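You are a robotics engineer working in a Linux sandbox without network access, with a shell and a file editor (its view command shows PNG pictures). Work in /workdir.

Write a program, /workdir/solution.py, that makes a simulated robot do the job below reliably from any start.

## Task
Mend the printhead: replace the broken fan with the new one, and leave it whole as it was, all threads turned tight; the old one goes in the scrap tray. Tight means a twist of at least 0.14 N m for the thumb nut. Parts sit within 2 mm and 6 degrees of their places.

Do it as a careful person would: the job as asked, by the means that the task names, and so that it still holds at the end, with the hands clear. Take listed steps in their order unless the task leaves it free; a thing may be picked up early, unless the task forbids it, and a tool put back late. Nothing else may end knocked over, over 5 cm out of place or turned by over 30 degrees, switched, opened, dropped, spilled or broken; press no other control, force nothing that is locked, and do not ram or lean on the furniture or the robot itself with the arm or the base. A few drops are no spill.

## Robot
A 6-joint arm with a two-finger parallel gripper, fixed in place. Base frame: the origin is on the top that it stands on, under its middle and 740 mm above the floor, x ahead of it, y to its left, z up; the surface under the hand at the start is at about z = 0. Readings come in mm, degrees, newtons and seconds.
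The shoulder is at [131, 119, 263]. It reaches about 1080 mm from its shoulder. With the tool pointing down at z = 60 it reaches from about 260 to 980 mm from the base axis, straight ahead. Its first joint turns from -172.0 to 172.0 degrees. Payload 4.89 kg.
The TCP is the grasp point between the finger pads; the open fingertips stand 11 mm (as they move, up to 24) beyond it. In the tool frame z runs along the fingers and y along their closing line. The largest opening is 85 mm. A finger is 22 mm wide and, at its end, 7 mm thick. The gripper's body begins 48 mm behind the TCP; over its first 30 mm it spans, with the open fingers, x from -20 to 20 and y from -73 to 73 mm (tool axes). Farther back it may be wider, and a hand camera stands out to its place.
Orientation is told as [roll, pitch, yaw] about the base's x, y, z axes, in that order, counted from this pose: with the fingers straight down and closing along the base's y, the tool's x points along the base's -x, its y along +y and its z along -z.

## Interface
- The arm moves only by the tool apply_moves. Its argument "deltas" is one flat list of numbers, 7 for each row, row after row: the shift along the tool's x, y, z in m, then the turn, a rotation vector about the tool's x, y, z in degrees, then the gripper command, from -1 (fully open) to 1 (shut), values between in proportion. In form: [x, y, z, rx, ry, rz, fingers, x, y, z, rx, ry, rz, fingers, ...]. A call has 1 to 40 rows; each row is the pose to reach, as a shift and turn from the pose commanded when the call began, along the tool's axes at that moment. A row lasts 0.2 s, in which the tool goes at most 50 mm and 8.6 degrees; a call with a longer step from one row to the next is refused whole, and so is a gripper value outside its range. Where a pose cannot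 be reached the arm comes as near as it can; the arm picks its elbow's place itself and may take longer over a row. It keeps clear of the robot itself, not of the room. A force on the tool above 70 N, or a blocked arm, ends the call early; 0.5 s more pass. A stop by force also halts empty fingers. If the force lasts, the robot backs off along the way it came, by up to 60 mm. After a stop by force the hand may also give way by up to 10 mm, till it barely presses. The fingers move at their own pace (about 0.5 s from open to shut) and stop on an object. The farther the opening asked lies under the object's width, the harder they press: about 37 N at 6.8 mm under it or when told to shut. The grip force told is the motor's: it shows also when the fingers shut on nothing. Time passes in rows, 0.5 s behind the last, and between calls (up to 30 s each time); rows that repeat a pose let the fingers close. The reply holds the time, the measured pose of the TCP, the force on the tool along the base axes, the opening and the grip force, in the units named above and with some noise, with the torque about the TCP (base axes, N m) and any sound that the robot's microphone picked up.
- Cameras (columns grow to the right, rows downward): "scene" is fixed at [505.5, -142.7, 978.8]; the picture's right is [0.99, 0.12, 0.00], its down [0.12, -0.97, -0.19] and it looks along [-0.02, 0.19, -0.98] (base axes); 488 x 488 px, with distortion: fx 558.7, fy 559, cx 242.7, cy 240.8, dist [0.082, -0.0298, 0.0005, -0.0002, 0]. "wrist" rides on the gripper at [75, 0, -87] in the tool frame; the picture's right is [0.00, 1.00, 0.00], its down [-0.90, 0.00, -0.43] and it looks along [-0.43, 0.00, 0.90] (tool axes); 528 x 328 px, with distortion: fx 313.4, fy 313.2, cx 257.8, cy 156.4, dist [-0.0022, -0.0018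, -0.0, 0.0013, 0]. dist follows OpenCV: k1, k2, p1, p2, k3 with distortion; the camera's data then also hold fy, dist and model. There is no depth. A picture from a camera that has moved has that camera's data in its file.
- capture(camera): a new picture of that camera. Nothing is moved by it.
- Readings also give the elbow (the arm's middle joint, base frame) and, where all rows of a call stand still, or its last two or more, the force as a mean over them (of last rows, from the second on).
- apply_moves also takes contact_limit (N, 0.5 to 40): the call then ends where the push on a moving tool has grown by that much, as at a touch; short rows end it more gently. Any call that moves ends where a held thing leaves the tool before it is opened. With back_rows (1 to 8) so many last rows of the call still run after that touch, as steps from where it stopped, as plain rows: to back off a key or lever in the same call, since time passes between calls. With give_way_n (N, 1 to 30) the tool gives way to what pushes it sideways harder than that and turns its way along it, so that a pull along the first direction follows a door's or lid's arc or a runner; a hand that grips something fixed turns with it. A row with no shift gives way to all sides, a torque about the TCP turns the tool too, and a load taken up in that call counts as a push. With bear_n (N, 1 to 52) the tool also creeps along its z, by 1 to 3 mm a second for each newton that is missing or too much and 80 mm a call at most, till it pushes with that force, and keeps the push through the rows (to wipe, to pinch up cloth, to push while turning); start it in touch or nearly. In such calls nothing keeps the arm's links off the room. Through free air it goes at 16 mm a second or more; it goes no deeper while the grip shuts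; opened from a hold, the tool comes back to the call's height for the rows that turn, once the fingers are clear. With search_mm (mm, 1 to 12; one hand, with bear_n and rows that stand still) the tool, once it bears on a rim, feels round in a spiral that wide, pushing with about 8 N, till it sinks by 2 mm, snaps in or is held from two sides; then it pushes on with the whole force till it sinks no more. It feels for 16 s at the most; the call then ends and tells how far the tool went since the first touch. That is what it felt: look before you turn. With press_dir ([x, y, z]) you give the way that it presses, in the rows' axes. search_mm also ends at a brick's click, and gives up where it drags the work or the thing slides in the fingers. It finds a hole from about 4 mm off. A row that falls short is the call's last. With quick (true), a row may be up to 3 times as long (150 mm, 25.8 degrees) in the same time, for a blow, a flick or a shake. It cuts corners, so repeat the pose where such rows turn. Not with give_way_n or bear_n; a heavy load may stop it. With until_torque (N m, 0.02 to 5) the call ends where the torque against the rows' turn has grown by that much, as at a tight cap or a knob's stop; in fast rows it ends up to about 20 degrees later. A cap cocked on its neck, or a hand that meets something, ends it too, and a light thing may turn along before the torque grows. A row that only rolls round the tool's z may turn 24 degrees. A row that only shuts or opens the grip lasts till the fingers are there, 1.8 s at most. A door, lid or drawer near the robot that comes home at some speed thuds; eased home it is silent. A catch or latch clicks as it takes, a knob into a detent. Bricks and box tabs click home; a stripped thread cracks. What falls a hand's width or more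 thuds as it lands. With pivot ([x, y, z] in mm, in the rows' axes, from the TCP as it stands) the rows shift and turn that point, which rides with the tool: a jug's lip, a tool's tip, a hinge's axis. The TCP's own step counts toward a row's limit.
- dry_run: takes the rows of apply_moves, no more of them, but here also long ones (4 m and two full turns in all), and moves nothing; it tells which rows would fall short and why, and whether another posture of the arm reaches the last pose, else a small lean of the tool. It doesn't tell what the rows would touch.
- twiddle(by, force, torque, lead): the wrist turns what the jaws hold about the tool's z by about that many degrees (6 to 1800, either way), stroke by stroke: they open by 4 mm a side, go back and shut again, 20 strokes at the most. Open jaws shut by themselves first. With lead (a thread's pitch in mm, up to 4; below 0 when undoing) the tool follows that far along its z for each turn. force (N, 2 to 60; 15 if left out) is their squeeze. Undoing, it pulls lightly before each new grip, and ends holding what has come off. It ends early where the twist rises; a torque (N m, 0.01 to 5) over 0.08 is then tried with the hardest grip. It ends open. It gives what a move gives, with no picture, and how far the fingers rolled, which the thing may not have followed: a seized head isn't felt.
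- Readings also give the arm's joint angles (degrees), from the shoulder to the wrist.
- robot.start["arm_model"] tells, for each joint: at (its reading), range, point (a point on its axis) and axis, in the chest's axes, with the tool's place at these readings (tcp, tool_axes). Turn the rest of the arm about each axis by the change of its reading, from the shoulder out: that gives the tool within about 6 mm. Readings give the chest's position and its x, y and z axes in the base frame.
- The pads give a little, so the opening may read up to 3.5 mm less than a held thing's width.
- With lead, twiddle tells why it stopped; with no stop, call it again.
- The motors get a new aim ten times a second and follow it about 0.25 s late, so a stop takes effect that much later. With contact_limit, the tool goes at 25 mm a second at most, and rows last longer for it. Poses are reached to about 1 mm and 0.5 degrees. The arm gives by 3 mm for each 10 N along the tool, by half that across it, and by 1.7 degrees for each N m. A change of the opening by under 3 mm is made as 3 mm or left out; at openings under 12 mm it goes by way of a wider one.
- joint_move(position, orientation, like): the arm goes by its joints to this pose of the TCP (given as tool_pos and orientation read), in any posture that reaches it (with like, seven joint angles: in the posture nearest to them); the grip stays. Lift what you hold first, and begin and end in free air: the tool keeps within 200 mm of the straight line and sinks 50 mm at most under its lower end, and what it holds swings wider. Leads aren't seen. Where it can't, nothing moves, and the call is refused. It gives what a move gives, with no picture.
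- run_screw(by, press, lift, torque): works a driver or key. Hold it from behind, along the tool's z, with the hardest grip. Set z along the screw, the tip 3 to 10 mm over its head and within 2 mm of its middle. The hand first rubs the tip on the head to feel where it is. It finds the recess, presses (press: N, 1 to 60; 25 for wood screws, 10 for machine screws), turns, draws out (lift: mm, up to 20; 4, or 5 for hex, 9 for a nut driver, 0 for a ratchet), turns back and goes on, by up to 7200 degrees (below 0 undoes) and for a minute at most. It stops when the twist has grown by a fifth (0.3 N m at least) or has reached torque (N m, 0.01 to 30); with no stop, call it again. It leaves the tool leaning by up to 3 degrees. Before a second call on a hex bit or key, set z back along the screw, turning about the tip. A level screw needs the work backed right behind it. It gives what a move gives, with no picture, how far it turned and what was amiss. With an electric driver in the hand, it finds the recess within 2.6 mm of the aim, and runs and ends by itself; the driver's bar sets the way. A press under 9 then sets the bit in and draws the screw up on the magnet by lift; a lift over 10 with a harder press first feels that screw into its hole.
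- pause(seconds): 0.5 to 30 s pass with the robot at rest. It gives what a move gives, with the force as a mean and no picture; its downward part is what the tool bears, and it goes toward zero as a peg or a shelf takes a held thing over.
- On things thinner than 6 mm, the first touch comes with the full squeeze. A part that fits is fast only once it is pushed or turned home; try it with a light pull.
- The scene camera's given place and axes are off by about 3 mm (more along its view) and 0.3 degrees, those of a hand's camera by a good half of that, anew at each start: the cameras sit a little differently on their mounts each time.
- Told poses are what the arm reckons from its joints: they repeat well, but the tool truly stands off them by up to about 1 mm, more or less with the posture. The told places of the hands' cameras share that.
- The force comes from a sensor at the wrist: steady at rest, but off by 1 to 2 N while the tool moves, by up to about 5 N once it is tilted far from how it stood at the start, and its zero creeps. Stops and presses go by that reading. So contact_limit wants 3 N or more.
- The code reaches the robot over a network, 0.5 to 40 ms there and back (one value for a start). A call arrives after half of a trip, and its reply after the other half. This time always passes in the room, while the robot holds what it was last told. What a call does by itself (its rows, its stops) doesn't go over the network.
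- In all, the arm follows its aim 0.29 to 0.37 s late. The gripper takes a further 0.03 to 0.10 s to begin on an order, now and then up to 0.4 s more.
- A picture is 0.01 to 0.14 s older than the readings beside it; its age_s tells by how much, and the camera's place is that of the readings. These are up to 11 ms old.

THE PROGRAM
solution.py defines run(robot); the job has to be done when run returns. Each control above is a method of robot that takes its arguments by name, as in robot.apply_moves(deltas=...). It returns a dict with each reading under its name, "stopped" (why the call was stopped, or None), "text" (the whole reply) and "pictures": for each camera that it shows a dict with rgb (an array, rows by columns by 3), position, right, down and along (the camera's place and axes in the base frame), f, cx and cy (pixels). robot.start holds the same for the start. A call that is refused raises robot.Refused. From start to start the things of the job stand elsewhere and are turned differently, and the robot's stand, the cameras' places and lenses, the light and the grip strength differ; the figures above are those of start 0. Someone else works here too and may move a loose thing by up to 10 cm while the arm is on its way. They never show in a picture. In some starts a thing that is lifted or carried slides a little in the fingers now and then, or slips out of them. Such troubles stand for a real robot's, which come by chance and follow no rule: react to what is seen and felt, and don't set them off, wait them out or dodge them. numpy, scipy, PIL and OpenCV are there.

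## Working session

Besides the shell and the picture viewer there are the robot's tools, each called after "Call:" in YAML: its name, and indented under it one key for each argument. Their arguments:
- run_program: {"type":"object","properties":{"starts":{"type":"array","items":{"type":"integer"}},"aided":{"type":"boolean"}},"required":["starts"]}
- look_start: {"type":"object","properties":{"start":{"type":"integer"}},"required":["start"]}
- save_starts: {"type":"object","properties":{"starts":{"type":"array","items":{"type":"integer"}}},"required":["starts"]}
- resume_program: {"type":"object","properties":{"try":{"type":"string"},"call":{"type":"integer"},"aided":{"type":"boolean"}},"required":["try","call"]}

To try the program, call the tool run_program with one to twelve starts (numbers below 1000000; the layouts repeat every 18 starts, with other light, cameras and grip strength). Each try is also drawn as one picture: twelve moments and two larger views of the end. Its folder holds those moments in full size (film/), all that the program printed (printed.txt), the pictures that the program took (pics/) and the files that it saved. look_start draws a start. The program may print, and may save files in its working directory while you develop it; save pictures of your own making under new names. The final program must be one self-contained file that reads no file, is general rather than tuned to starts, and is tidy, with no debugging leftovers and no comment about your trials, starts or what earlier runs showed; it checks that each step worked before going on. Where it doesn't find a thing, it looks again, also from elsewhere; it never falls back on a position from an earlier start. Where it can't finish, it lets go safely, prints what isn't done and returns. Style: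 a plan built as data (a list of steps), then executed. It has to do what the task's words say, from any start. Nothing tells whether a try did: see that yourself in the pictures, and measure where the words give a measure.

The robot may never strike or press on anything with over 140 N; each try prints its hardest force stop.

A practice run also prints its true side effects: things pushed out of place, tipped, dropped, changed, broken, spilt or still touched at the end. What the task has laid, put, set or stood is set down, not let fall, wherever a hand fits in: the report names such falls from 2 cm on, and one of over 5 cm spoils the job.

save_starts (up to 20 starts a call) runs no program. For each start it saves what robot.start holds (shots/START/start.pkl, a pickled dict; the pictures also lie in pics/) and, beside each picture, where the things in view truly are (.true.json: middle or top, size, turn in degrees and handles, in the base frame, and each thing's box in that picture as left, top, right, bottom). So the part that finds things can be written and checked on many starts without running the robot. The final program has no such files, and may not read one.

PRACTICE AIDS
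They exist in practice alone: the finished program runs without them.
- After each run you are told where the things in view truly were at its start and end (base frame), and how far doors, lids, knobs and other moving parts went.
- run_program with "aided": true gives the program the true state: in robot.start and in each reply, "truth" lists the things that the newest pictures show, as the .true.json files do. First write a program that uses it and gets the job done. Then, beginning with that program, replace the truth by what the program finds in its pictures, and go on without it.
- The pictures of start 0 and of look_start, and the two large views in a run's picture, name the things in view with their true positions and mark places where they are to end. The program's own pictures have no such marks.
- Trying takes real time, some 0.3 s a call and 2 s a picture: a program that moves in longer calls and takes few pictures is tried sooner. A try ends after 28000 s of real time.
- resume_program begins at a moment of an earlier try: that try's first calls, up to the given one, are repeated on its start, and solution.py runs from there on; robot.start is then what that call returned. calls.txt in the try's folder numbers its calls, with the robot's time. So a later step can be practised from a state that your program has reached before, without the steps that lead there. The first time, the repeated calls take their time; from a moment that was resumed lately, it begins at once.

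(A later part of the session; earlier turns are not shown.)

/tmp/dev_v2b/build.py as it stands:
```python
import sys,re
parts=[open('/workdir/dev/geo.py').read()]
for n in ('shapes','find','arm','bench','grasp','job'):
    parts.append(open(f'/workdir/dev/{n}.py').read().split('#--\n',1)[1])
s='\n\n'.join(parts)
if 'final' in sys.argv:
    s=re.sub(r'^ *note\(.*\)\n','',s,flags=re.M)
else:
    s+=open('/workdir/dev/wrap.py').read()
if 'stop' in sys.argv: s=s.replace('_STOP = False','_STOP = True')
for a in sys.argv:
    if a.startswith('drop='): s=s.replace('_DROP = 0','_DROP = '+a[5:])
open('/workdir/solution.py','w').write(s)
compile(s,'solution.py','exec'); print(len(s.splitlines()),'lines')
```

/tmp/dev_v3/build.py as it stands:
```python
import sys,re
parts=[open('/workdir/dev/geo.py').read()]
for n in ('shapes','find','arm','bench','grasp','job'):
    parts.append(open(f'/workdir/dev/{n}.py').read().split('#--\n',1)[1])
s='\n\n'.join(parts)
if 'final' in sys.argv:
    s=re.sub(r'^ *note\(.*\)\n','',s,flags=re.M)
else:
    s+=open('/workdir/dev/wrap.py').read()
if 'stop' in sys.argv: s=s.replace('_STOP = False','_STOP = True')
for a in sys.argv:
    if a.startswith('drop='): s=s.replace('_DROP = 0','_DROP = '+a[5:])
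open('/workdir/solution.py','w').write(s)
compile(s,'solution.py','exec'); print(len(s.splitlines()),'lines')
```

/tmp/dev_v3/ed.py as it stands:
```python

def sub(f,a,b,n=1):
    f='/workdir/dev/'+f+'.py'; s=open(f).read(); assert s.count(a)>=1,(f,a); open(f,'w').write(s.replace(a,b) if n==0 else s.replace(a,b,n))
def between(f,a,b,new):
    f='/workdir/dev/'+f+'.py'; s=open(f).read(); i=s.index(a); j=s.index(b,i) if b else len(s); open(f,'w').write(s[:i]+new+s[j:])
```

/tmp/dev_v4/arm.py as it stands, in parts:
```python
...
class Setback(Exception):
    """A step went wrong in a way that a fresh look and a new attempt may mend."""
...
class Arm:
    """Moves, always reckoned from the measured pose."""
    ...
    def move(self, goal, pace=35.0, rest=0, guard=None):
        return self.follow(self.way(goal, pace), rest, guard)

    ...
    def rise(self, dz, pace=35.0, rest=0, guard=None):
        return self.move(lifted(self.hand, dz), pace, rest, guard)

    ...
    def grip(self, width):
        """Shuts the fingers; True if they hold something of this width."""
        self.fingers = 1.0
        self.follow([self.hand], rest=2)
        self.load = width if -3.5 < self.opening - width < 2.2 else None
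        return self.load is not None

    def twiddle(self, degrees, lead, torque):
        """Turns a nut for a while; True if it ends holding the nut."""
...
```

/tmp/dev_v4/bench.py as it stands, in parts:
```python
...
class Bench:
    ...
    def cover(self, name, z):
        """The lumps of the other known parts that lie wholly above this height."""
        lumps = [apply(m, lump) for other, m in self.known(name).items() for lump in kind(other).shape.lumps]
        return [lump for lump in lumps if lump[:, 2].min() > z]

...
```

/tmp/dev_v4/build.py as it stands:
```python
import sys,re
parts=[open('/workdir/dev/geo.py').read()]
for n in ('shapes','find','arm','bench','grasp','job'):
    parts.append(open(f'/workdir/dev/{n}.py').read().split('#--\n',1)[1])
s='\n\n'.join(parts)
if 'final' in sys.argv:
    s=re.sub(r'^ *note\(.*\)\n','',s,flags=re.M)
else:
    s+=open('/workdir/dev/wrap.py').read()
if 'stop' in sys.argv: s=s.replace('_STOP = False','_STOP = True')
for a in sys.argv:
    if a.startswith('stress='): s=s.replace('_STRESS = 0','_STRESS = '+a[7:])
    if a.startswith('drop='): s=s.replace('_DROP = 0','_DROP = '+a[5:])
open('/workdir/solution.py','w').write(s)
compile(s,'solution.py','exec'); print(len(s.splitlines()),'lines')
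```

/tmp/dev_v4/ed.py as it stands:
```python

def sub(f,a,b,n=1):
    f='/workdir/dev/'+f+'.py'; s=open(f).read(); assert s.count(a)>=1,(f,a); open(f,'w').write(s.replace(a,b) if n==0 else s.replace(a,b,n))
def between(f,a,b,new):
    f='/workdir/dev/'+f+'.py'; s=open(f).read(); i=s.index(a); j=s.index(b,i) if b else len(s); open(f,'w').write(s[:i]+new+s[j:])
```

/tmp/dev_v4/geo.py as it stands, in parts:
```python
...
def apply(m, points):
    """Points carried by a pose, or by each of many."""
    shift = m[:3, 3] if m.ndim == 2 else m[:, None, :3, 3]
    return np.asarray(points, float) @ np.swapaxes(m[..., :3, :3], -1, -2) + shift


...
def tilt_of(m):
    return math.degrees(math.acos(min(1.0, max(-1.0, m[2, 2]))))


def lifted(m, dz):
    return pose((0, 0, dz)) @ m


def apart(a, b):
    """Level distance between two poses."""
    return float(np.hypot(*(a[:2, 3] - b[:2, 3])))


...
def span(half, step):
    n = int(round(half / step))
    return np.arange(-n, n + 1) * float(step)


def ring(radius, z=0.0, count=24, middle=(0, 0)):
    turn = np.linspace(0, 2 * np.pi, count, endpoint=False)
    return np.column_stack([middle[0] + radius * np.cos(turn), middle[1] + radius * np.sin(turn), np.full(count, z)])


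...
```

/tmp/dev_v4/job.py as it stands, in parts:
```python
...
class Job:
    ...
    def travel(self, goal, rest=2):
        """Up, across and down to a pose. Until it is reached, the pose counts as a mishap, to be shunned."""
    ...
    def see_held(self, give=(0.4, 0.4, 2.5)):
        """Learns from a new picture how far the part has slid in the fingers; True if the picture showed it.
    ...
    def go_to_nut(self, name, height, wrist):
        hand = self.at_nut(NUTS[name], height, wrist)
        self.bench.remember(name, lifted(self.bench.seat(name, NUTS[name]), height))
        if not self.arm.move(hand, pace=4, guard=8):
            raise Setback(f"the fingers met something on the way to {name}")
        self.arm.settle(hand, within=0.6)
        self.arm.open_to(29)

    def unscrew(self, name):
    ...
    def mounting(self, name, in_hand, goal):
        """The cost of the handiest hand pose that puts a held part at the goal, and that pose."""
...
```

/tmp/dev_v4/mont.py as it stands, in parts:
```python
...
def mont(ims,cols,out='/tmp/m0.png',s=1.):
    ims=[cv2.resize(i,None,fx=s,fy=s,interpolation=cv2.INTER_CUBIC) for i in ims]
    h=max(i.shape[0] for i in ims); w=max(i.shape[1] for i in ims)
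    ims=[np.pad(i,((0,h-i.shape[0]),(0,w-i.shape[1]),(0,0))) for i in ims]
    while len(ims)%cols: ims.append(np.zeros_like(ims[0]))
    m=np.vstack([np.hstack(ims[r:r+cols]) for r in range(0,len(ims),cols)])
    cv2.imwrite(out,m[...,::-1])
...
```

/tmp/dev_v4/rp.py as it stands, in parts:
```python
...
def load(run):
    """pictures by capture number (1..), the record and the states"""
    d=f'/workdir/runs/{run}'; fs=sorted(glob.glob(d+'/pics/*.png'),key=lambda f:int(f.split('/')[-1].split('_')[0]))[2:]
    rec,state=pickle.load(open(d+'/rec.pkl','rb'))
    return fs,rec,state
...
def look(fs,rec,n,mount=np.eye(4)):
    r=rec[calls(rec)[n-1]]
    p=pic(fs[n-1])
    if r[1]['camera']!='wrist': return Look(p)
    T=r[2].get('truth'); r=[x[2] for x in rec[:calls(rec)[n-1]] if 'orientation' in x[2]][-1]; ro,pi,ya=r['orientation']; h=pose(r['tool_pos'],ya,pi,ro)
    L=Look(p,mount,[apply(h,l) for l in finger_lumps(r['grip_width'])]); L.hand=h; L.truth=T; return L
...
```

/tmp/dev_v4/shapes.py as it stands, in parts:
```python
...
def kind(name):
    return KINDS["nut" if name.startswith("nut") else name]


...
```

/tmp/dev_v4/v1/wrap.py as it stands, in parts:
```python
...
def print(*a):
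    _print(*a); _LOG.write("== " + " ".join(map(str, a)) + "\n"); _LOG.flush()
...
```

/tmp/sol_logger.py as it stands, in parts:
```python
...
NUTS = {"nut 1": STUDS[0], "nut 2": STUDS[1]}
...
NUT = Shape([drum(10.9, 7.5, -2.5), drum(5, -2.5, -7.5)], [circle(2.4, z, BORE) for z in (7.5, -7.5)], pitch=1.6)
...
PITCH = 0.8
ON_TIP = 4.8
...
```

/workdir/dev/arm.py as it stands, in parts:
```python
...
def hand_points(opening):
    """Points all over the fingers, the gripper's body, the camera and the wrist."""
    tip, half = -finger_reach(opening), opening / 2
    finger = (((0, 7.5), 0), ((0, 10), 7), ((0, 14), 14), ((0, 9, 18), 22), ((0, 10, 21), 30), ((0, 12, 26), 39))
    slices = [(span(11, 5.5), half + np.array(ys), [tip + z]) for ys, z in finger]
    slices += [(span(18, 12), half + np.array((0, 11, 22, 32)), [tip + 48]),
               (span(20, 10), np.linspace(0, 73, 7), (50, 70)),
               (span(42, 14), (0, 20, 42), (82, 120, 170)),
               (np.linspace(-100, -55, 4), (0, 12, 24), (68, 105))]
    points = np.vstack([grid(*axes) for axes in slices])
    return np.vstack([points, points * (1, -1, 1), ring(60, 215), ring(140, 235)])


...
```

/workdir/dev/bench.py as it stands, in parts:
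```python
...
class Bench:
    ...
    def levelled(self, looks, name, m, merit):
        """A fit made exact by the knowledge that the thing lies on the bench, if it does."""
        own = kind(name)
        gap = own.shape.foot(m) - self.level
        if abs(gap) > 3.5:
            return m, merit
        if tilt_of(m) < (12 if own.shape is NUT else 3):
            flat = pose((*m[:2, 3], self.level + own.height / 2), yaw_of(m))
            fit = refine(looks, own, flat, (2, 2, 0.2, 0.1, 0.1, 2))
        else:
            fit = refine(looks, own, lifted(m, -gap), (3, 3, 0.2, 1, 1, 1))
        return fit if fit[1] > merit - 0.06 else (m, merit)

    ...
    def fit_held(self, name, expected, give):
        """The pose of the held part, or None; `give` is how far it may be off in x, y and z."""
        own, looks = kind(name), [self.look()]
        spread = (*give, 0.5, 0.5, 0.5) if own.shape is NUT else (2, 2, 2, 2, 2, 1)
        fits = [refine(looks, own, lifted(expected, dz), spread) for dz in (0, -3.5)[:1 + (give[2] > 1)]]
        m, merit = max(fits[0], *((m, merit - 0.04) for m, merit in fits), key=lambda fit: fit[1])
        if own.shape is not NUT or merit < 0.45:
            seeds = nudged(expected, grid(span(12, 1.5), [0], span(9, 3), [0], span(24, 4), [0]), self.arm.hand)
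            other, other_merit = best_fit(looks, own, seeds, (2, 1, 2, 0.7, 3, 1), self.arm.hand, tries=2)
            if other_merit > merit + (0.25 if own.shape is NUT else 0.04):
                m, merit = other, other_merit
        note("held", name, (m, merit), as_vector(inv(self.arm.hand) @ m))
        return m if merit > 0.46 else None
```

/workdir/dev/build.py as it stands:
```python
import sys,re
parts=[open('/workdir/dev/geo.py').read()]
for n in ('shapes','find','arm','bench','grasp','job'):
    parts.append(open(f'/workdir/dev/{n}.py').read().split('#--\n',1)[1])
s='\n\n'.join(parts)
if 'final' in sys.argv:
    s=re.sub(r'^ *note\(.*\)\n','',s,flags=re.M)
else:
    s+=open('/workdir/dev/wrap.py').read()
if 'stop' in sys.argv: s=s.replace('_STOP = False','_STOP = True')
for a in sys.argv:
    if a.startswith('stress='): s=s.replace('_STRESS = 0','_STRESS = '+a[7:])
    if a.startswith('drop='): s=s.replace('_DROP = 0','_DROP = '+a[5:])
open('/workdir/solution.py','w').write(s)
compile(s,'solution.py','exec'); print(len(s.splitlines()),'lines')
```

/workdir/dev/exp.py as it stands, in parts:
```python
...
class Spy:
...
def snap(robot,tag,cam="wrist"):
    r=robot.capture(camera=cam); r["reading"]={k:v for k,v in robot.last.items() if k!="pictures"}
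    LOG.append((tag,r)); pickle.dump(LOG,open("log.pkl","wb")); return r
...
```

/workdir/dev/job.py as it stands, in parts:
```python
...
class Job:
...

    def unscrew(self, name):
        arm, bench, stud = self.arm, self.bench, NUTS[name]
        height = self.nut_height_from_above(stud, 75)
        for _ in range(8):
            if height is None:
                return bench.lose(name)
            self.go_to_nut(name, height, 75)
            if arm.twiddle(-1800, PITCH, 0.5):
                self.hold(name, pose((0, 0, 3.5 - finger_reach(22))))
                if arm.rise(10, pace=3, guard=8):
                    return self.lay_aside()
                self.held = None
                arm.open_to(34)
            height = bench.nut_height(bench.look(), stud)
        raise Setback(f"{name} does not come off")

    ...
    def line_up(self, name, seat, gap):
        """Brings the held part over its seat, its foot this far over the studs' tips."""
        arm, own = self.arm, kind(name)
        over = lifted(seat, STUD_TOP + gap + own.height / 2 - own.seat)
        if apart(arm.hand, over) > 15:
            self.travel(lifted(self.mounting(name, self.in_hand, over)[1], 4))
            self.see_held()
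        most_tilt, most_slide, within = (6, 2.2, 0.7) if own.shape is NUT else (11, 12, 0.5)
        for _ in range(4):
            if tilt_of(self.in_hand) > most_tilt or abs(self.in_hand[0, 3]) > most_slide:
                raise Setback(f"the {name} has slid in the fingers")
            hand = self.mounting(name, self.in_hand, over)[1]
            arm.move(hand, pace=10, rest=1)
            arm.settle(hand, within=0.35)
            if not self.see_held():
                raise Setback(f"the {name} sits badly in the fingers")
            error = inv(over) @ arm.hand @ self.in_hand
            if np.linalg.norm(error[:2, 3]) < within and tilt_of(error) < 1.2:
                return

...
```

```bash
cd /workdir/dev; cat > p1.py <<'EOF'
from ed import *
sub('job','''    def unscrew(self, name):
        arm, bench, stud = self.arm, self.bench, NUTS[name]
''','''    def unscrew(self, name):
        """Undoes a nut and lays it aside. One that stalls at the thread's end is simply lifted off."""
        arm, bench, stud = self.arm, self.bench, NUTS[name]
''')
sub('job','''            self.go_to_nut(name, height, 75)
            if arm.twiddle(-1800, PITCH, 0.5):
''','''            at_end = "too hard" in arm.stopped and height > ON_TIP - 1
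            self.go_to_nut(name, height, 75)
            if arm.grip(22) if at_end else arm.twiddle(-1800, PITCH, 0.5):
''')
EOF
python3 p1.py; cd ..; python3 dev/build.py drop=0.25; for r in 031 036; do for d in runs/${r}_*; do grep -H "INJECT drop of nut" $d/trace.txt | cut -c1-100; done; done
```

```text
1968 lines
runs/031_start67/trace.txt:105 INJECT drop of nut 1 at [199.7, 744.3, 125.6]
runs/031_start67/trace.txt:191 INJECT drop of nut 1 at [90.1, 681.2, 64.2]
runs/031_start67/trace.txt:290 INJECT drop of nut 2 at [123.9, 824.6, 124.8]
runs/031_start68/trace.txt:163 INJECT drop of nut 2 at [440.0, 42.2, 125.4]
runs/031_start68/trace.txt:288 INJECT drop of nut 2 at [390.4, -76.2, 65.5]
runs/031_start70/trace.txt:433 INJECT drop of nut 1 at [534.0, 119.0, 125.1]
runs/031_start70/trace.txt:538 INJECT drop of nut 1 at [531.4, 101.0, 126.0]
runs/031_start70/trace.txt:596 INJECT drop of nut 1 at [530.3, 100.3, 126.2]
runs/031_start70/trace.txt:653 INJECT drop of nut 1 at [598.0, 33.5, 66.4]
runs/031_start70/trace.txt:712 INJECT drop of nut 1 at [530.2, 99.8, 125.9]
runs/031_start72/trace.txt:159 INJECT drop of nut 2 at [440.3, 104.8, 125.1]
runs/031_start72/trace.txt:196 INJECT drop of nut 2 at [411.0, 124.4, 120.9]
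runs/031_start72/trace.txt:526 INJECT drop of nut 1 at [485.3, 157.3, 125.3]
runs/031_start72/trace.txt:796 INJECT drop of nut 2 at [439.9, 109.6, 126.8]
runs/036_start70/trace.txt:532 INJECT drop of nut 1 at [529.9, 101.3, 125.8]
runs/036_start71/trace.txt:617 INJECT drop of nut 1 at [199.5, -430.5, 126.5]
runs/036_start72/trace.txt:156 INJECT drop of nut 2 at [439.8, 104.5, 125.2]
runs/036_start72/trace.txt:254 INJECT drop of nut 2 at [410.8, 124.2, 121.6]
runs/036_start74/trace.txt:143 INJECT drop of nut 1 at [192.4, -543.9, 95.5]
runs/036_start74/trace.txt:699 INJECT drop of nut 1 at [37.5, -613.7, 64.3]
runs/036_start75/trace.txt:533 INJECT drop of nut 2 at [104.8, 810.1, 76.4]
runs/036_start78/trace.txt:455 INJECT drop of nut 2 at [306.4, -302.9, 124.5]
runs/036_start78/trace.txt:516 INJECT drop of nut 2 at [254.0, -302.4, 71.2]
runs/036_start78/trace.txt:591 INJECT drop of nut 2 at [282.5, -459.7, 71.8]
runs/036_start78/trace.txt:667 INJECT drop of nut 2 at [316.9, -304.1, 127.3]
```

Call:
run_program:
  starts: [72,54,55,56,57,58,59,60,61,62]
  aided: true

```text
start 72: the program ran to its end; ended at 2293 s after 995 calls; force stops 0; side effects: none; picture: runs/039_start72/film.png
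truly, at the start (base frame, mm): new fan middle [582.0, 179.0, 8.0], turned -107.0 degrees; fan duct middle [470.0, 130.0, 68.0], turned 0.0 degrees; fan guard middle [460.0, 130.0, 79.0], turned 0.0 degrees; thumb nut middle [480.0, 150.0, 91.0], turned 0.0 degrees; thumb nut middle [440.0, 110.0, 91.0], turned 0.0 degrees; broken fan middle [460.0, 130.0, 54.0], turned 0.0 degrees; scrap tray top [644.0, 32.0, 4.0], turned 138.0 degrees; leaflet middle [385.0, 369.0, 133.0], turned 9.0 degrees; scrap tray middle [644.0, 32.0, 15.0], turned 138.0 degrees
truly, at the end (base frame, mm): new fan middle [460.0, 130.0, 53.0], turned -90.0 degrees; fan duct middle [469.0, 129.0, 68.0], turned 0.0 degrees; fan guard middle [460.0, 129.0, 79.0], turned 0.0 degrees; thumb nut middle [480.0, 150.0, 91.0], turned 61.0 degrees; thumb nut middle [440.0, 110.0, 91.0], turned -85.0 degrees; broken fan middle [620.0, 41.0, 12.0], turned -41.0 degrees; scrap tray top [644.0, 32.0, 4.0], turned 138.0 degrees; leaflet middle [385.0, 369.0, 133.0], turned 9.0 degrees; scrap tray middle [644.0, 32.0, 15.0], turned 138.0 degrees
done: inspect the printhead

start 54: the program ran to its end; ended at 1333 s after 670 calls; force stops 0; side effects: none; picture: runs/039_start54/film.png
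truly, at the start (base frame, mm): new fan middle [582.0, 179.0, 8.0], turned -107.0 degrees; fan duct middle [470.0, 130.0, 68.0], turned 0.0 degrees; fan guard middle [460.0, 130.0, 79.0], turned 0.0 degrees; thumb nut middle [480.0, 150.0, 91.0], turned 0.0 degrees; thumb nut middle [440.0, 110.0, 91.0], turned 0.0 degrees; broken fan middle [460.0, 130.0, 54.0], turned 0.0 degrees; scrap tray top [644.0, 32.0, 4.0], turned 138.0 degrees; leaflet middle [385.0, 369.0, 133.0], turned 9.0 degrees
truly, at the end (base frame, mm): new fan middle [460.0, 130.0, 53.0], turned -90.0 degrees; fan duct middle [470.0, 130.0, 68.0], turned 0.0 degrees; fan guard middle [460.0, 129.0, 79.0], turned 0.0 degrees; thumb nut middle [480.0, 150.0, 91.0], turned 144.0 degrees; thumb nut middle [440.0, 110.0, 91.0], turned 38.0 degrees; broken fan middle [642.0, 35.0, 12.0], turned -42.0 degrees; scrap tray top [644.0, 32.0, 4.0], turned 138.0 degrees; leaflet middle [385.0, 369.0, 133.0], turned 9.0 degrees; scrap tray middle [644.0, 32.0, 15.0], turned 138.0 degrees
fit the new fan: the new fan is not where it was
done: inspect the printhead

start 55: the program ran to its end; ended at 1610 s after 975 calls; force stops 0; side effects: none; picture: runs/039_start55/film.png
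truly, at the start (base frame, mm): new fan middle [373.0, 279.0, 8.0], turned -33.0 degrees; fan duct middle [420.0, 130.0, 68.0], turned 0.0 degrees; fan guard middle [410.0, 130.0, 79.0], turned 0.0 degrees; thumb nut middle [430.0, 150.0, 91.0], turned 0.0 degrees; thumb nut middle [390.0, 110.0, 91.0], turned 0.0 degrees; broken fan middle [410.0, 130.0, 54.0], turned 0.0 degrees; scrap tray top [632.0, 158.0, 4.0], turned 70.0 degrees
truly, at the end (base frame, mm): new fan middle [410.0, 130.0, 53.0], turned 180.0 degrees; fan duct middle [420.0, 130.0, 68.0], turned 0.0 degrees; fan guard middle [410.0, 130.0, 79.0], turned 0.0 degrees; thumb nut middle [430.0, 150.0, 91.0], turned 12.0 degrees; thumb nut middle [390.0, 110.0, 91.0], turned -123.0 degrees; broken fan middle [634.0, 159.0, 12.0], turned 70.0 degrees; scrap tray top [632.0, 158.0, 4.0], turned 70.0 degrees; scrap tray middle [632.0, 158.0, 15.0], turned 70.0 degrees; leaflet middle [482.0, 446.0, 133.0], turned 5.0 degrees
fit the guard: the guard is not where it was
done: inspect the printhead

start 56: the program ran to its end; ended at 1364 s after 852 calls; force stops 0; side effects: none; picture: runs/039_start56/film.png
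truly, at the start (base frame, mm): new fan middle [64.0, -517.0, 8.0], turned -40.0 degrees; fan duct middle [180.0, -470.0, 68.0], turned -90.0 degrees; fan guard middle [180.0, -460.0, 79.0], turned -90.0 degrees; thumb nut middle [200.0, -480.0, 91.0], turned -90.0 degrees; thumb nut middle [160.0, -440.0, 91.0], turned -90.0 degrees; broken fan middle [180.0, -460.0, 54.0], turned -90.0 degrees; scrap tray top [166.0, -688.0, 4.0], turned -6.0 degrees
truly, at the end (base frame, mm): new fan middle [180.0, -460.0, 53.0], turned 0.0 degrees; fan duct middle [180.0, -470.0, 68.0], turned -90.0 degrees; fan guard middle [180.0, -460.0, 79.0], turned -90.0 degrees; thumb nut middle [200.0, -480.0, 91.0], turned 37.0 degrees; thumb nut middle [160.0, -440.0, 91.0], turned 31.0 degrees; broken fan middle [168.0, -688.0, 12.0], turned -6.0 degrees; scrap tray top [166.0, -688.0, 4.0], turned -6.0 degrees; leaflet middle [413.0, -479.0, 133.0], turned -99.0 degrees; scrap tray middle [166.0, -688.0, 15.0], turned -6.0 degrees
lay the first nut aside: the nut 1 is not where it was
lay the first nut aside: the hand met something on its way down
done: inspect the printhead

start 57: the program ran to its end; ended at 1573 s after 768 calls; force stops 0; side effects: none; picture: runs/039_start57/film.png
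truly, at the start (base frame, mm): new fan middle [303.0, 674.0, 8.0], turned -111.0 degrees; fan duct middle [180.0, 780.0, 68.0], turned -90.0 degrees; fan guard middle [180.0, 790.0, 79.0], turned -90.0 degrees; thumb nut middle [200.0, 770.0, 91.0], turned -90.0 degrees; thumb nut middle [160.0, 810.0, 91.0], turned -90.0 degrees; broken fan middle [180.0, 790.0, 54.0], turned -90.0 degrees; scrap tray top [108.0, 581.0, 4.0], turned 18.0 degrees; thing middle [505.0, 330.0, 83.0], turned 90.0 degrees
truly, at the end (base frame, mm): new fan middle [180.0, 790.0, 53.0], turned -90.0 degrees; fan duct middle [180.0, 781.0, 68.0], turned -90.0 degrees; fan guard middle [180.0, 790.0, 79.0], turned -90.0 degrees; thumb nut middle [200.0, 770.0, 91.0], turned 68.0 degrees; thumb nut middle [160.0, 810.0, 91.0], turned -85.0 degrees; broken fan middle [110.0, 583.0, 12.0], turned -162.0 degrees; scrap tray top [108.0, 581.0, 4.0], turned 18.0 degrees; scrap tray middle [108.0, 581.0, 15.0], turned 18.0 degrees; leaflet middle [501.0, 841.0, 133.0], turned -80.0 degrees
screw the second nut on: the nut 2 has slid in the fingers
screw the second nut on: the nut 2 is not where it was
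screw the second nut on: the hand met something on its way down
done: inspect the printhead

start 58: the program ran to its end; ended at 1821 s after 1273 calls; force stops 0; side effects: head nut1 on the floor; picture: runs/039_start58/film.png
truly, at the start (base frame, mm): new fan middle [641.0, 158.0, 8.0], turned -104.0 degrees; fan duct middle [520.0, 80.0, 68.0], turned 0.0 degrees; fan guard middle [510.0, 80.0, 79.0], turned 0.0 degrees; thumb nut middle [530.0, 100.0, 91.0], turned 0.0 degrees; thumb nut middle [490.0, 60.0, 91.0], turned 0.0 degrees; broken fan middle [510.0, 80.0, 54.0], turned 0.0 degrees; scrap tray top [722.0, 31.0, 4.0], turned 171.0 degrees; scrap tray middle [722.0, 31.0, 15.0], turned 171.0 degrees
truly, at the end (base frame, mm): new fan middle [510.0, 80.0, 54.0], turned -90.0 degrees; fan duct middle [520.0, 80.0, 68.0], turned 0.0 degrees; fan guard middle [510.0, 80.0, 79.0], turned 0.0 degrees; thumb nut middle [530.0, 100.0, 91.0], turned 88.0 degrees; thumb nut middle [491.0, -407.0, -732.0], turned -62.0 degrees; broken fan middle [723.0, 31.0, 12.0], turned -9.0 degrees; scrap tray top [722.0, 31.0, 4.0], turned 171.0 degrees; leaflet middle [500.0, 334.0, 133.0], turned -1.0 degrees; scrap tray middle [722.0, 31.0, 15.0], turned 171.0 degrees
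fit the guard: the guard is not where it was
screw the second nut on: the nut 2 is nowhere to be seen
Not done: screw the second nut on; tighten the first nut; tighten the second nut; inspect the printhead

start 59: the program ran to its end; ended at 1169 s after 571 calls; force stops 0; side effects: none; picture: runs/039_start59/film.png
truly, at the start (base frame, mm): new fan middle [165.0, -540.0, 8.0], turned -83.0 degrees; fan duct middle [180.0, -420.0, 68.0], turned -90.0 degrees; fan guard middle [180.0, -410.0, 79.0], turned -90.0 degrees; thumb nut middle [200.0, -430.0, 91.0], turned -90.0 degrees; thumb nut middle [160.0, -390.0, 91.0], turned -90.0 degrees; broken fan middle [180.0, -410.0, 54.0], turned -90.0 degrees; scrap tray top [185.0, -670.0, 4.0], turned -90.0 degrees; scrap tray middle [185.0, -670.0, 15.0], turned -90.0 degrees
truly, at the end (base frame, mm): new fan middle [180.0, -410.0, 53.0], turned -90.0 degrees; fan duct middle [180.0, -420.0, 68.0], turned -90.0 degrees; fan guard middle [180.0, -410.0, 79.0], turned -90.0 degrees; thumb nut middle [200.0, -430.0, 91.0], turned -85.0 degrees; thumb nut middle [160.0, -390.0, 91.0], turned -82.0 degrees; broken fan middle [185.0, -671.0, 12.0], turned -90.0 degrees; scrap tray top [185.0, -670.0, 4.0], turned -90.0 degrees; leaflet middle [479.0, -449.0, 133.0], turned -84.0 degrees; scrap tray middle [185.0, -670.0, 15.0], turned -90.0 degrees
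fit the duct: the duct is not where it was
done: inspect the printhead

start 60: the program ran to its end; ended at 1433 s after 681 calls; force stops 0; side effects: none; picture: runs/039_start60/film.png
truly, at the start (base frame, mm): new fan middle [467.0, -314.0, 8.0], turned 53.0 degrees; fan duct middle [353.0, -311.0, 68.0], turned -45.0 degrees; fan guard middle [346.0, -304.0, 79.0], turned -45.0 degrees; thumb nut middle [375.0, -304.0, 91.0], turned -45.0 degrees; thumb nut middle [318.0, -304.0, 91.0], turned -45.0 degrees; broken fan middle [346.0, -304.0, 54.0], turned -45.0 degrees; scrap tray top [433.0, -455.0, 4.0], turned 69.0 degrees; scrap tray middle [433.0, -455.0, 15.0], turned 69.0 degrees
truly, at the end (base frame, mm): new fan middle [347.0, -304.0, 53.0], turned -45.0 degrees; fan duct middle [353.0, -311.0, 68.0], turned -45.0 degrees; fan guard middle [346.0, -304.0, 79.0], turned -45.0 degrees; thumb nut middle [375.0, -304.0, 91.0], turned 168.0 degrees; thumb nut middle [318.0, -304.0, 91.0], turned -43.0 degrees; broken fan middle [433.0, -457.0, 12.0], turned -111.0 degrees; scrap tray top [433.0, -455.0, 4.0], turned 69.0 degrees; scrap tray middle [433.0, -455.0, 15.0], turned 69.0 degrees; leaflet middle [603.0, -144.0, 133.0], turned -37.0 degrees
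fit the guard: the hand leans on something
done: inspect the printhead

start 61: the program ran to its end; ended at 1186 s after 521 calls; force stops 0; side effects: none; picture: runs/039_start61/film.png
truly, at the start (base frame, mm): new fan middle [546.0, -333.0, 8.0], turned 45.0 degrees; fan duct middle [495.0, -240.0, 68.0], turned -45.0 degrees; fan guard middle [488.0, -233.0, 79.0], turned -45.0 degrees; thumb nut middle [516.0, -233.0, 91.0], turned -45.0 degrees; thumb nut middle [460.0, -233.0, 91.0], turned -45.0 degrees; broken fan middle [488.0, -233.0, 54.0], turned -45.0 degrees; scrap tray top [675.0, -414.0, 4.0], turned -45.0 degrees; scrap tray middle [675.0, -414.0, 15.0], turned -45.0 degrees; leaflet middle [714.0, -145.0, 133.0], turned -49.0 degrees
truly, at the end (base frame, mm): new fan middle [488.0, -233.0, 53.0], turned 45.0 degrees; fan duct middle [495.0, -240.0, 68.0], turned -45.0 degrees; fan guard middle [488.0, -233.0, 79.0], turned -45.0 degrees; thumb nut middle [516.0, -233.0, 91.0], turned 60.0 degrees; thumb nut middle [460.0, -233.0, 91.0], turned -36.0 degrees; broken fan middle [676.0, -414.0, 12.0], turned -45.0 degrees; scrap tray top [675.0, -414.0, 4.0], turned -45.0 degrees; leaflet middle [714.0, -145.0, 133.0], turned -49.0 degrees; scrap tray middle [675.0, -414.0, 15.0], turned -45.0 degrees
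done: inspect the printhead

start 62: the program ran to its end; ended at 1243 s after 566 calls; force stops 0; side effects: none; picture: runs/039_start62/film.png
truly, at the start (base frame, mm): new fan middle [634.0, 139.0, 8.0], turned -128.0 degrees; fan duct middle [520.0, 80.0, 68.0], turned 0.0 degrees; fan guard middle [510.0, 80.0, 79.0], turned 0.0 degrees; thumb nut middle [530.0, 100.0, 91.0], turned 0.0 degrees; thumb nut middle [490.0, 60.0, 91.0], turned 0.0 degrees; broken fan middle [510.0, 80.0, 54.0], turned 0.0 degrees; scrap tray top [770.0, 85.0, 4.0], turned 0.0 degrees; thing middle [70.0, 374.0, 83.0], turned 180.0 degrees; leaflet middle [600.0, 383.0, 133.0], turned 5.0 degrees
truly, at the end (base frame, mm): new fan middle [510.0, 80.0, 53.0], turned -90.0 degrees; fan duct middle [520.0, 80.0, 68.0], turned 0.0 degrees; fan guard middle [510.0, 80.0, 79.0], turned 0.0 degrees; thumb nut middle [530.0, 100.0, 91.0], turned 55.0 degrees; thumb nut middle [490.0, 60.0, 91.0], turned 25.0 degrees; broken fan middle [771.0, 84.0, 12.0], turned -1.0 degrees; scrap tray top [770.0, 85.0, 4.0], turned 0.0 degrees; leaflet middle [600.0, 383.0, 133.0], turned 5.0 degrees; scrap tray middle [770.0, 85.0, 15.0], turned 0.0 degrees
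done: inspect the printhead
```

```bash
cd /workdir; grep -n "INJECT\|==\|too hard" runs/039_start72/trace.txt | cut -c1-150 | head -70; echo; grep -B10 -A3 "hand leans" runs/039_start60/trace.txt | grep -v dry | cut -c1-220; echo;  grep -B12 -A3 "on its way down" runs/039_start5[67]/trace.txt -h | grep -v "dry\|capture" | cut -c1-220
```

```text
10:== done: find the printhead
29:== done: feel the bench's height
40:== done: measure the printhead
48:== done: find the scrap tray
56:== done: find the new fan
57:== done: note what else stands on the bench
90:== done: undo the first nut
91:== done: lay the first nut aside
118:153 INJECT drop of nut 2 at [440.5, 104.0, 125.4]
120:== undo the second nut: the part slipped out of the fingers
174:200 INJECT drop of nut 2 at [410.8, 124.4, 120.7]
176:== undo the second nut: the part slipped out of the fingers
182:== done: undo the second nut
261:315 INJECT drop of nut 2 at [505.2, -18.3, 62.6]
263:== lay the second nut aside: the part slipped out of the fingers
344:409 INJECT drop of nut 2 at [445.7, -4.8, 71.6]
346:== lay the second nut aside: the part slipped out of the fingers
429:== done: lay the second nut aside
455:== done: take the guard off
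469:== take the duct off: the part slipped out of the fingers
484:== done: take the duct off
496:586 INJECT drop of old fan at [583.8, 64.2, 61.7]
498:== put the broken fan in the scrap tray: the part slipped out of the fingers
524:624 INJECT drop of old fan at [619.7, 43.5, 60.2]
526:== put the broken fan in the scrap tray: the part slipped out of the fingers
541:== done: put the broken fan in the scrap tray
574:== done: fit the new fan
641:== done: fit the duct
653:743 INJECT drop of guard at [460.8, 130.4, 121.2]
655:== fit the guard: the part slipped out of the fingers
670:== done: fit the guard
682:780 INJECT drop of nut 1 at [493.8, 172.8, 125.3]
684:== screw the first nut on: the part slipped out of the fingers
737:852 INJECT drop of nut 1 at [603.9, 148.8, 75.6]
739:== screw the first nut on: the part slipped out of the fingers
832:== done: screw the first nut on
863:== done: screw the second nut on
871:== done: tighten the first nut
881:== done: tighten the second nut
887:== done: inspect the printhead

429 capture wrist pic 82
   # confirm guard [ 307.97 -349.15    9.29] yaw -47.6 tilt 9.7 merit 0.99 TRUE [([309.0, -348.0, 9.0], -47.0, 10)]
430 apply [10, 7] t821.1 [305.5, -350.8, 28.9] [-0.7, 9.8, -137.7] F[0.3, 0.3, 0.3] Tz0.0 w64.0 f0.0 j7 59.1  
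431 apply [2] t822.2 [306.1, -351.7, 27.5] [-0.2, 9.7, -137.6] F[0.2, 0.5, 0.3] Tz-0.02 w64.0 f0.0 j7 59.0  
432 apply [3] t823.8 [306.0, -351.7, 27.8] [-0.2, 9.7, -137.6] F[-0.1, 0.8, 0.0] Tz-0.02 w50.0 f38.0 j7 59.0  
433 capture wrist pic 83
   # held guard [ 303.53 -353.41   15.99] yaw -48.0 tilt 36.8 merit 0.51 [  4.92  -0.37 -11.14  20.96  21.54  87.81] TRUE [([309.0, -348.0, 9.0], -47.0, 11)]
434 apply [2, 14] t825.1 [306.1, -351.4, 35.5] [-0.2, 9.7, -137.6] F[0.1, 0.6, -0.3] Tz-0.02 w50.0 f37.6 j7 59.0  
436 apply [15] t828.9 [349.9, -301.8, 118.2] [0.6, -28.0, -135.7] F[-11.4, -9.2, 7.3] Tz-0.2 w50.0 f37.8 j7 86.0  
437 apply [1] t829.9 [352.3, -299.6, 145.4] [0.2, -27.0, -135.0] F[-1.1, 0.0, -0.1] Tz0.05 w50.0 f37.8 j7 85.3  
== fit the guard: the hand leans on something
438 apply [4, 10] t831.4 [352.1, -299.4, 145.4] [0.2, 0.0, -134.9] F[0.0, 0.3, -0.4] Tz-0.01 w50.0 f37.4 j7 70.4  
439 capture wrist pic 84
   # held guard [ 351.58 -299.21  126.56] yaw -45.0 tilt 0.5 merit 0.85 [  0.24  -0.57 -18.84   0.17   0.67  89.92] TRUE [([353.0, -298.0, 126.0], -45.0, 1)]

   # confirm nut 1 [  44.69 -630.6    10.67] yaw -74.9 tilt 90.1 merit 0.74 TRUE [([43.0, -631.0, 11.0], 138.0, 90), ([160.0, -440.0, 91.0], -90.0, 0)]
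   # grasp nut 1 [  8.73 -15.13  17.16  26.12  45.23 -56.  ] 22 8.69 9.73 TRUE [([43.0, -631.0, 11.0], 138.0, 90), ([160.0, -440.0, 91.0], -90.0, 0)]
399 apply [34] t434.2 [116.2, -540.3, 71.6] [2.5, -23.2, -47.6] F[0.4, 1.1, 0.5] Tz-0.06 w36.0 f0.0 j7 -59.3  
400 apply [16] t438.1 [69.2, -598.7, 98.1] [4.4, -40.1, -134.2] F[-0.9, 1.3, 0.4] Tz0.16 w36.0 f0.1 j7 32.3  
401 apply [11, 6] t440.8 [69.3, -598.3, 58.7] [5.0, -39.8, -134.7] F[-1.0, 1.6, 0.4] Tz0.16 w36.0 f0.0 j7 32.5  stopped in row 11: the force on the tool changed by as much as was asked; t
402 apply [1] t441.8 [69.6, -598.0, 73.4] [5.0, -39.9, -134.6] F[-0.7, 1.5, -1.0] Tz0.15 w36.0 f0.1 j7 32.4  
== lay the first nut aside: the hand met something on its way down
403 apply [7, 10] t444.9 [69.4, -598.7, 135.1] [-0.1, -0.1, -132.8] F[-0.5, 0.8, -0.5] Tz-0.01 w36.0 f0.1 j7 30.8  
   # grasp nut 1 [  5.12 -19.1   18.28  36.46 -27.98 100.17] 22 10.04 11.04 TRUE [([43.0, -631.0, 11.0], 138.0, 90), ([160.0, -440.0, 91.0], -90.0, 0)]
406 apply [29] t451.6 [65.7, -587.3, 134.4] [-24.7, 43.6, 17.7] F[-1.1, 2.1, 0.6] Tz0.25 w36.0 f0.1 j7 -130.2  
--
676 apply [8, 6] t1285.8 [-6.8, 771.5, 39.5] [0.0, -0.2, 18.0] F[-1.0, 0.9, 0.1] Tz-0.03 w21.6 f32.7 j7 67.1  
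   # held nut 2 [ -9.49 770.66  21.54] yaw 122.9 tilt 90.3 merit 0.81 [ -2.88   0.03 -17.95  80.66  61.82  79.82] TRUE [([200.0, 770.0, 91.0], 82.0, 0), ([-10.0, 770.0, 21.0], -73.0, 89)]
678 apply [15, 4] t1288.3 [-6.8, 771.7, 29.8] [0.3, -0.6, 18.0] F[-0.9, 1.0, 0.6] Tz-0.04 w21.6 f33.0 j7 67.1  stopped in row 10: the force on the tool changed by as much as was asked; t
679 apply [2] t1289.7 [-6.8, 771.7, 29.8] [0.3, -0.6, 18.0] F[-0.8, 0.6, 0.1] Tz-0.05 w36.3 f0.0 j7 67.1  
680 apply [6] t1291.6 [-6.8, 771.4, 70.1] [0.3, -0.6, 18.0] F[-0.8, 0.8, -0.3] Tz-0.04 w36.3 f0.0 j7 67.1  
   # confirm nut 2 [ -8.71 770.21  10.73] yaw 122.0 tilt 90.1 merit 0.73 TRUE [([200.0, 770.0, 91.0], 82.0, 0), ([-10.0, 770.0, 11.0], -74.0, 90)]
   # grasp nut 2 [   3.79   14.16   19.97  -36.46  -27.98 -100.17] 22 8.67 9.50 TRUE [([200.0, 770.0, 91.0], 82.0, 0), ([-10.0, 770.0, 11.0], -74.0, 90)]
684 apply [16] t1295.9 [36.8, 783.4, 83.2] [0.0, 49.9, 16.1] F[0.2, 0.4, -0.4] Tz-0.03 w36.3 f0.1 j7 41.9  
685 apply [9, 6] t1298.0 [36.6, 783.5, 55.4] [0.7, 50.0, 17.1] F[0.4, 0.3, -1.0] Tz-0.05 w36.3 f0.0 j7 41.1  stopped in row 8: the force on the tool changed by as much as was asked; th
686 apply [1] t1298.9 [36.9, 783.1, 70.6] [0.7, 50.1, 17.1] F[0.4, 0.5, -1.3] Tz-0.03 w36.3 f0.0 j7 41.1  
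== screw the second nut on: the hand met something on its way down
687 apply [7, 10] t1302.3 [36.9, 783.8, 134.6] [0.1, 0.1, 16.8] F[-0.5, 0.8, -0.2] Tz-0.03 w36.3 f0.1 j7 65.0  
   # grasp nut 2 [   3.79   14.16   19.97  -36.46  -27.98 -100.17] 22 8.67 13.50 TRUE [([200.0, 770.0, 91.0], 82.0, 0), ([-10.0, 770.0, 11.0], -74.0, 90)]
690 apply [14] t1306.0 [37.1, 783.1, 83.9] [0.2, 50.1, 16.8] F[0.1, 0.8, -0.5] Tz0.01 w36.3 f0.1 j7 41.1  
691 apply [10, 6] t1308.3 [37.3, 783.5, 55.4] [0.2, 49.8, 16.7] F[0.1, 0.3, -0.5] Tz-0.05 w36.3 f0.1 j7 41.4  stopped in row 9: the force on the tool changed by as much as was asked; th
692 apply [1] t1309.2 [36.7, 783.1, 70.3] [0.2, 50.0, 16.8] F[-0.1, 0.6, -1.1] Tz-0.01 w36.3 f0.1 j7 41.2  
== screw the second nut on: the hand met something on its way down
693 apply [7, 10] t1312.5 [37.4, 782.8, 134.7] [0.0, 0.1, 16.7] F[-0.5, 1.1, -0.3] Tz-0.03 w36.3 f0.0 j7 65.0  
   # grasp nut 2 [ 11.11  19.24  14.61 -26.12  45.23  56.  ] 22 11.84 13.28 TRUE [([200.0, 770.0, 91.0], 82.0, 0), ([-10.0, 770.0, 11.0], -74.0, 90)]
696 apply [28] t1319.1 [24.4, 792.6, 135.0] [16.9, -35.8, 173.4] F[0.7, 0.2, -0.7] Tz-0.06 w36.3 f0.1 j7 -112.3  
```

```bash
cd /workdir; cat > /tmp/e4.py <<'EOF'
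def run(robot):
    robot=Spy(robot); arm=Arm(robot)
    print(arm.at,arm.force)
    snap(robot,"a","scene"); snap(robot,"b")
    for k in range(5):
        arm.rise(-1.5,pace=1,rest=3); print(arm.at,arm.force,robot.last["wrist_torque"])
        if np.linalg.norm(arm.force)>8: break
    snap(robot,"c","scene")
EOF
python3 dev/exp.py /tmp/e4.py; sed -n 683,687p runs/039_start57/calls.txt; cat > /tmp/v.py <<'EOF'
import sys; sys.path.insert(0,'/workdir/dev')
from rp import *
fs,rec,state=load('039_start60')
mount=state['fit the guard']['mount']
ims=[look(fs,rec,n,mount).rgb.astype(np.uint8) for n in (82,83)]
mont(ims,2,s=1.4)
EOF
python3 /tmp/v.py
```

```text
683 1292.0 s dry_run
684 1295.9 s apply_moves
685 1298.0 s apply_moves
686 1298.9 s apply_moves
687 1302.3 s apply_moves
```

Call:
resume_program:
  try: "039_start57"
  call: 685
  aided: true

```text
start 57: the program ran to its end; ended at 1307 s after 9 calls; force stops 0; side effects: none; picture: runs/040_start57/film.png
truly, at the start (base frame, mm): new fan middle [303.0, 674.0, 8.0], turned -111.0 degrees; fan duct middle [180.0, 780.0, 68.0], turned -90.0 degrees; fan guard middle [180.0, 790.0, 79.0], turned -90.0 degrees; thumb nut middle [200.0, 770.0, 91.0], turned -90.0 degrees; thumb nut middle [160.0, 810.0, 91.0], turned -90.0 degrees; broken fan middle [180.0, 790.0, 54.0], turned -90.0 degrees; scrap tray top [108.0, 581.0, 4.0], turned 18.0 degrees; thing middle [505.0, 330.0, 83.0], turned 90.0 degrees
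truly, at the end (base frame, mm): fan duct middle [180.0, 781.0, 68.0], turned -90.0 degrees; fan guard middle [180.0, 790.0, 79.0], turned -90.0 degrees; thumb nut middle [-10.0, 770.0, 11.0], turned -74.0 degrees; broken fan middle [110.0, 583.0, 12.0], turned -162.0 degrees; scrap tray top [108.0, 581.0, 4.0], turned 18.0 degrees; scrap tray middle [108.0, 581.0, 15.0], turned 18.0 degrees
[ 36.8 783.3  55.2] [ 0.4  0.3 -1. ]
[ 37.1 783.6  54.7] [0.4 0.7 0.2] [-0.1, -0.04, -0.02]
[ 36.6 783.6  53.6] [-0.3  0.1  2.3] [0.0, -0.32, -0.07]
[ 36.7 784.   53.1] [-0.9 -1.3  3.6] [0.09, -0.5, -0.2]
[ 36.9 784.3  52. ] [-0.7 -0.8  5. ] [0.1, -0.66, -0.15]
[ 37.  784.7  51.1] [-1.1 -1.9  6.9] [0.21, -0.9, -0.28]
```

View /tmp/m0.png

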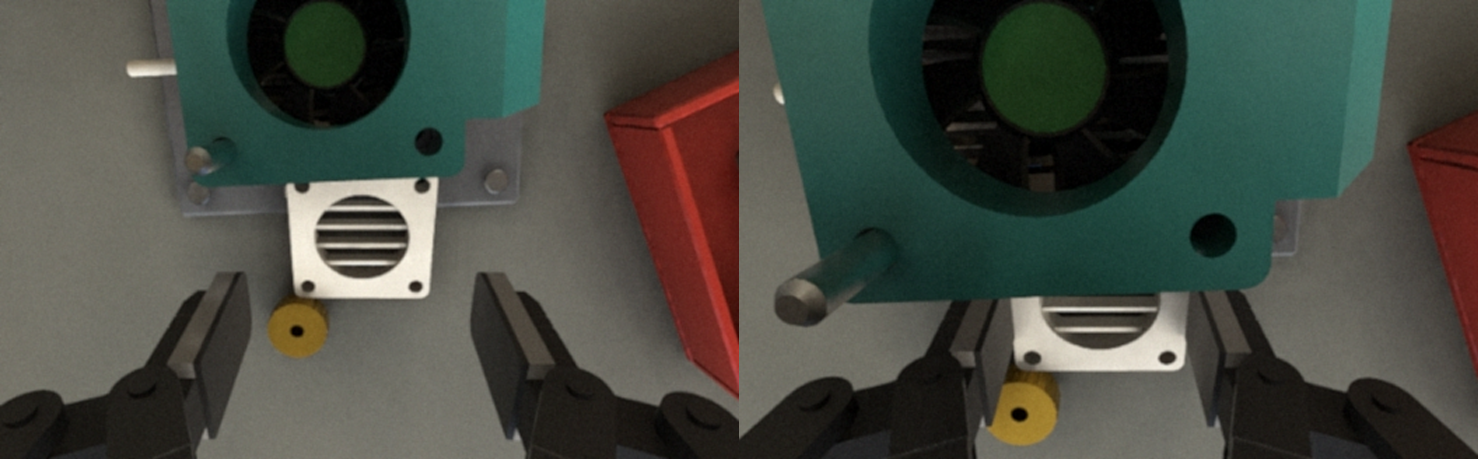

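```bash
cd /workdir; ls runs/040_start57/film | tail -4; python3 - <<'EOF'
import cv2,glob,numpy as np
fs=sorted(glob.glob('/workdir/runs/040_start57/film/*'))
im=cv2.imread(fs[-1]); print(im.shape)
f2=sorted(glob.glob('/workdir/runs/040_start57/pics/*scene.png')); print(f2)
im2=cv2.imread(f2[-1])
cv2.imwrite('/tmp/m0.png',cv2.resize(im2,None,fx=2,fy=2,interpolation=cv2.INTER_CUBIC))
EOF
```

```text
08_807s.png
09_997s.png
10_1210s.png
11_1307s.png
(400, 640, 3)
['/workdir/runs/040_start57/pics/726_scene.png', '/workdir/runs/040_start57/pics/733_scene.png']
```

View /tmp/m0.png

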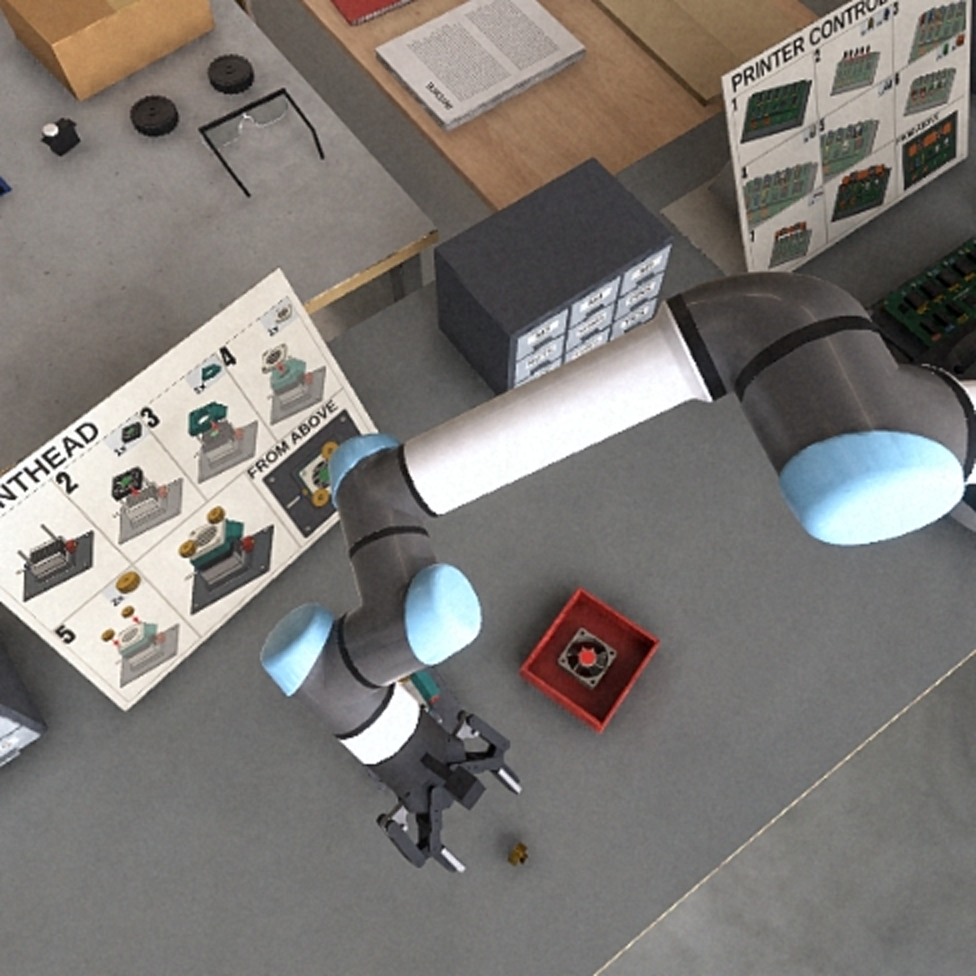

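```bash
cd /workdir/dev; cat > p1.py <<'EOF'
from ed import *
sub('arm','''               (span(42, 14), (0, 20, 42), (82, 120, 170)),
''','''               (span(42, 14), (0, 20, 42), [82]),
''')
sub('arm','''    return np.vstack([points, points * (1, -1, 1), ring(60, 215), ring(140, 235)])
''','''    rings = [ring(52, z) for z in (100, 120, 145, 170)] + [ring(60, 215), ring(140, 235)]
    return np.vstack([points, points * (1, -1, 1), *rings])
''')
sub('bench','''        own, looks = kind(name), [self.look()]
''','''        own = kind(name)
        looks = [self.look(hidden=self.cover(name, apply(expected, own.shape.corners)[:, 2].max() + 5))]
''')
sub('job','''        if apart(arm.hand, over) > 15:
            self.travel(lifted(self.mounting(name, self.in_hand, over)[1], 4))
            self.see_held()
        most_tilt, most_slide, within = (6, 2.2, 0.7) if own.shape is NUT else (11, 12, 0.5)
        for _ in range(4):
            if tilt_of(self.in_hand) > most_tilt or abs(self.in_hand[0, 3]) > most_slide:
                raise Setback(f"the {name} has slid in the fingers")
            hand = self.mounting(name, self.in_hand, over)[1]
            arm.move(hand, pace=10, rest=1)
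''','''        most_tilt, most_slide, within = (6, 2.2, 0.7) if own.shape is NUT else (11, 12, 0.5)
        for _ in range(5):
            if tilt_of(self.in_hand) > most_tilt or abs(self.in_hand[0, 3]) > most_slide:
                raise Setback(f"the {name} has slid in the fingers")
            hand = self.mounting(name, self.in_hand, over)[1]
            if apart(arm.hand, hand) > 15:
                self.travel(lifted(hand, 4))
                self.see_held()
                continue
            arm.move(hand, pace=10, rest=1)
''')
EOF
python3 p1.py; grep -n "def apart" -A4 geo.py; grep -n "def ring" -A5 geo.py; grep -n "def project" -A14 geo.py
```

```text
82:def apart(a, b):
83-    """Level distance between two poses."""
84-    return float(np.hypot(*(a[:2, 3] - b[:2, 3])))
85-
86-
100:def ring(radius, z=0.0, count=24, middle=(0, 0)):
101-    turn = np.linspace(0, 2 * np.pi, count, endpoint=False)
102-    return np.column_stack([middle[0] + radius * np.cos(turn), middle[1] + radius * np.sin(turn), np.full(count, z)])
103-
104-
105-def disc(radius):
156:    def project(self, points, frame=None):
157-        frame = self.frame if frame is None else frame
158-        local = (np.asarray(points, float) - frame[:3, 3]) @ frame[:3, :3]
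159-        xy = np.clip(local[..., :2] / np.maximum(local[..., 2:], 1.0), -5, 5)
160-        return self._distort(xy) * self.focal + self.centre
161-
162-    def ray(self, uv):
163-        seen = (np.asarray(uv, float) - self.centre) / self.focal
164-        xy = seen.copy()
165-        for _ in range(8):
166-            xy += seen - self._distort(xy)
167-        direction = np.concatenate([xy, np.ones(xy.shape[:-1] + (1,))], -1) @ self.frame[:3, :3].T
168-        return unit(direction)
169-
170-    def on_level(self, uv, z):
```

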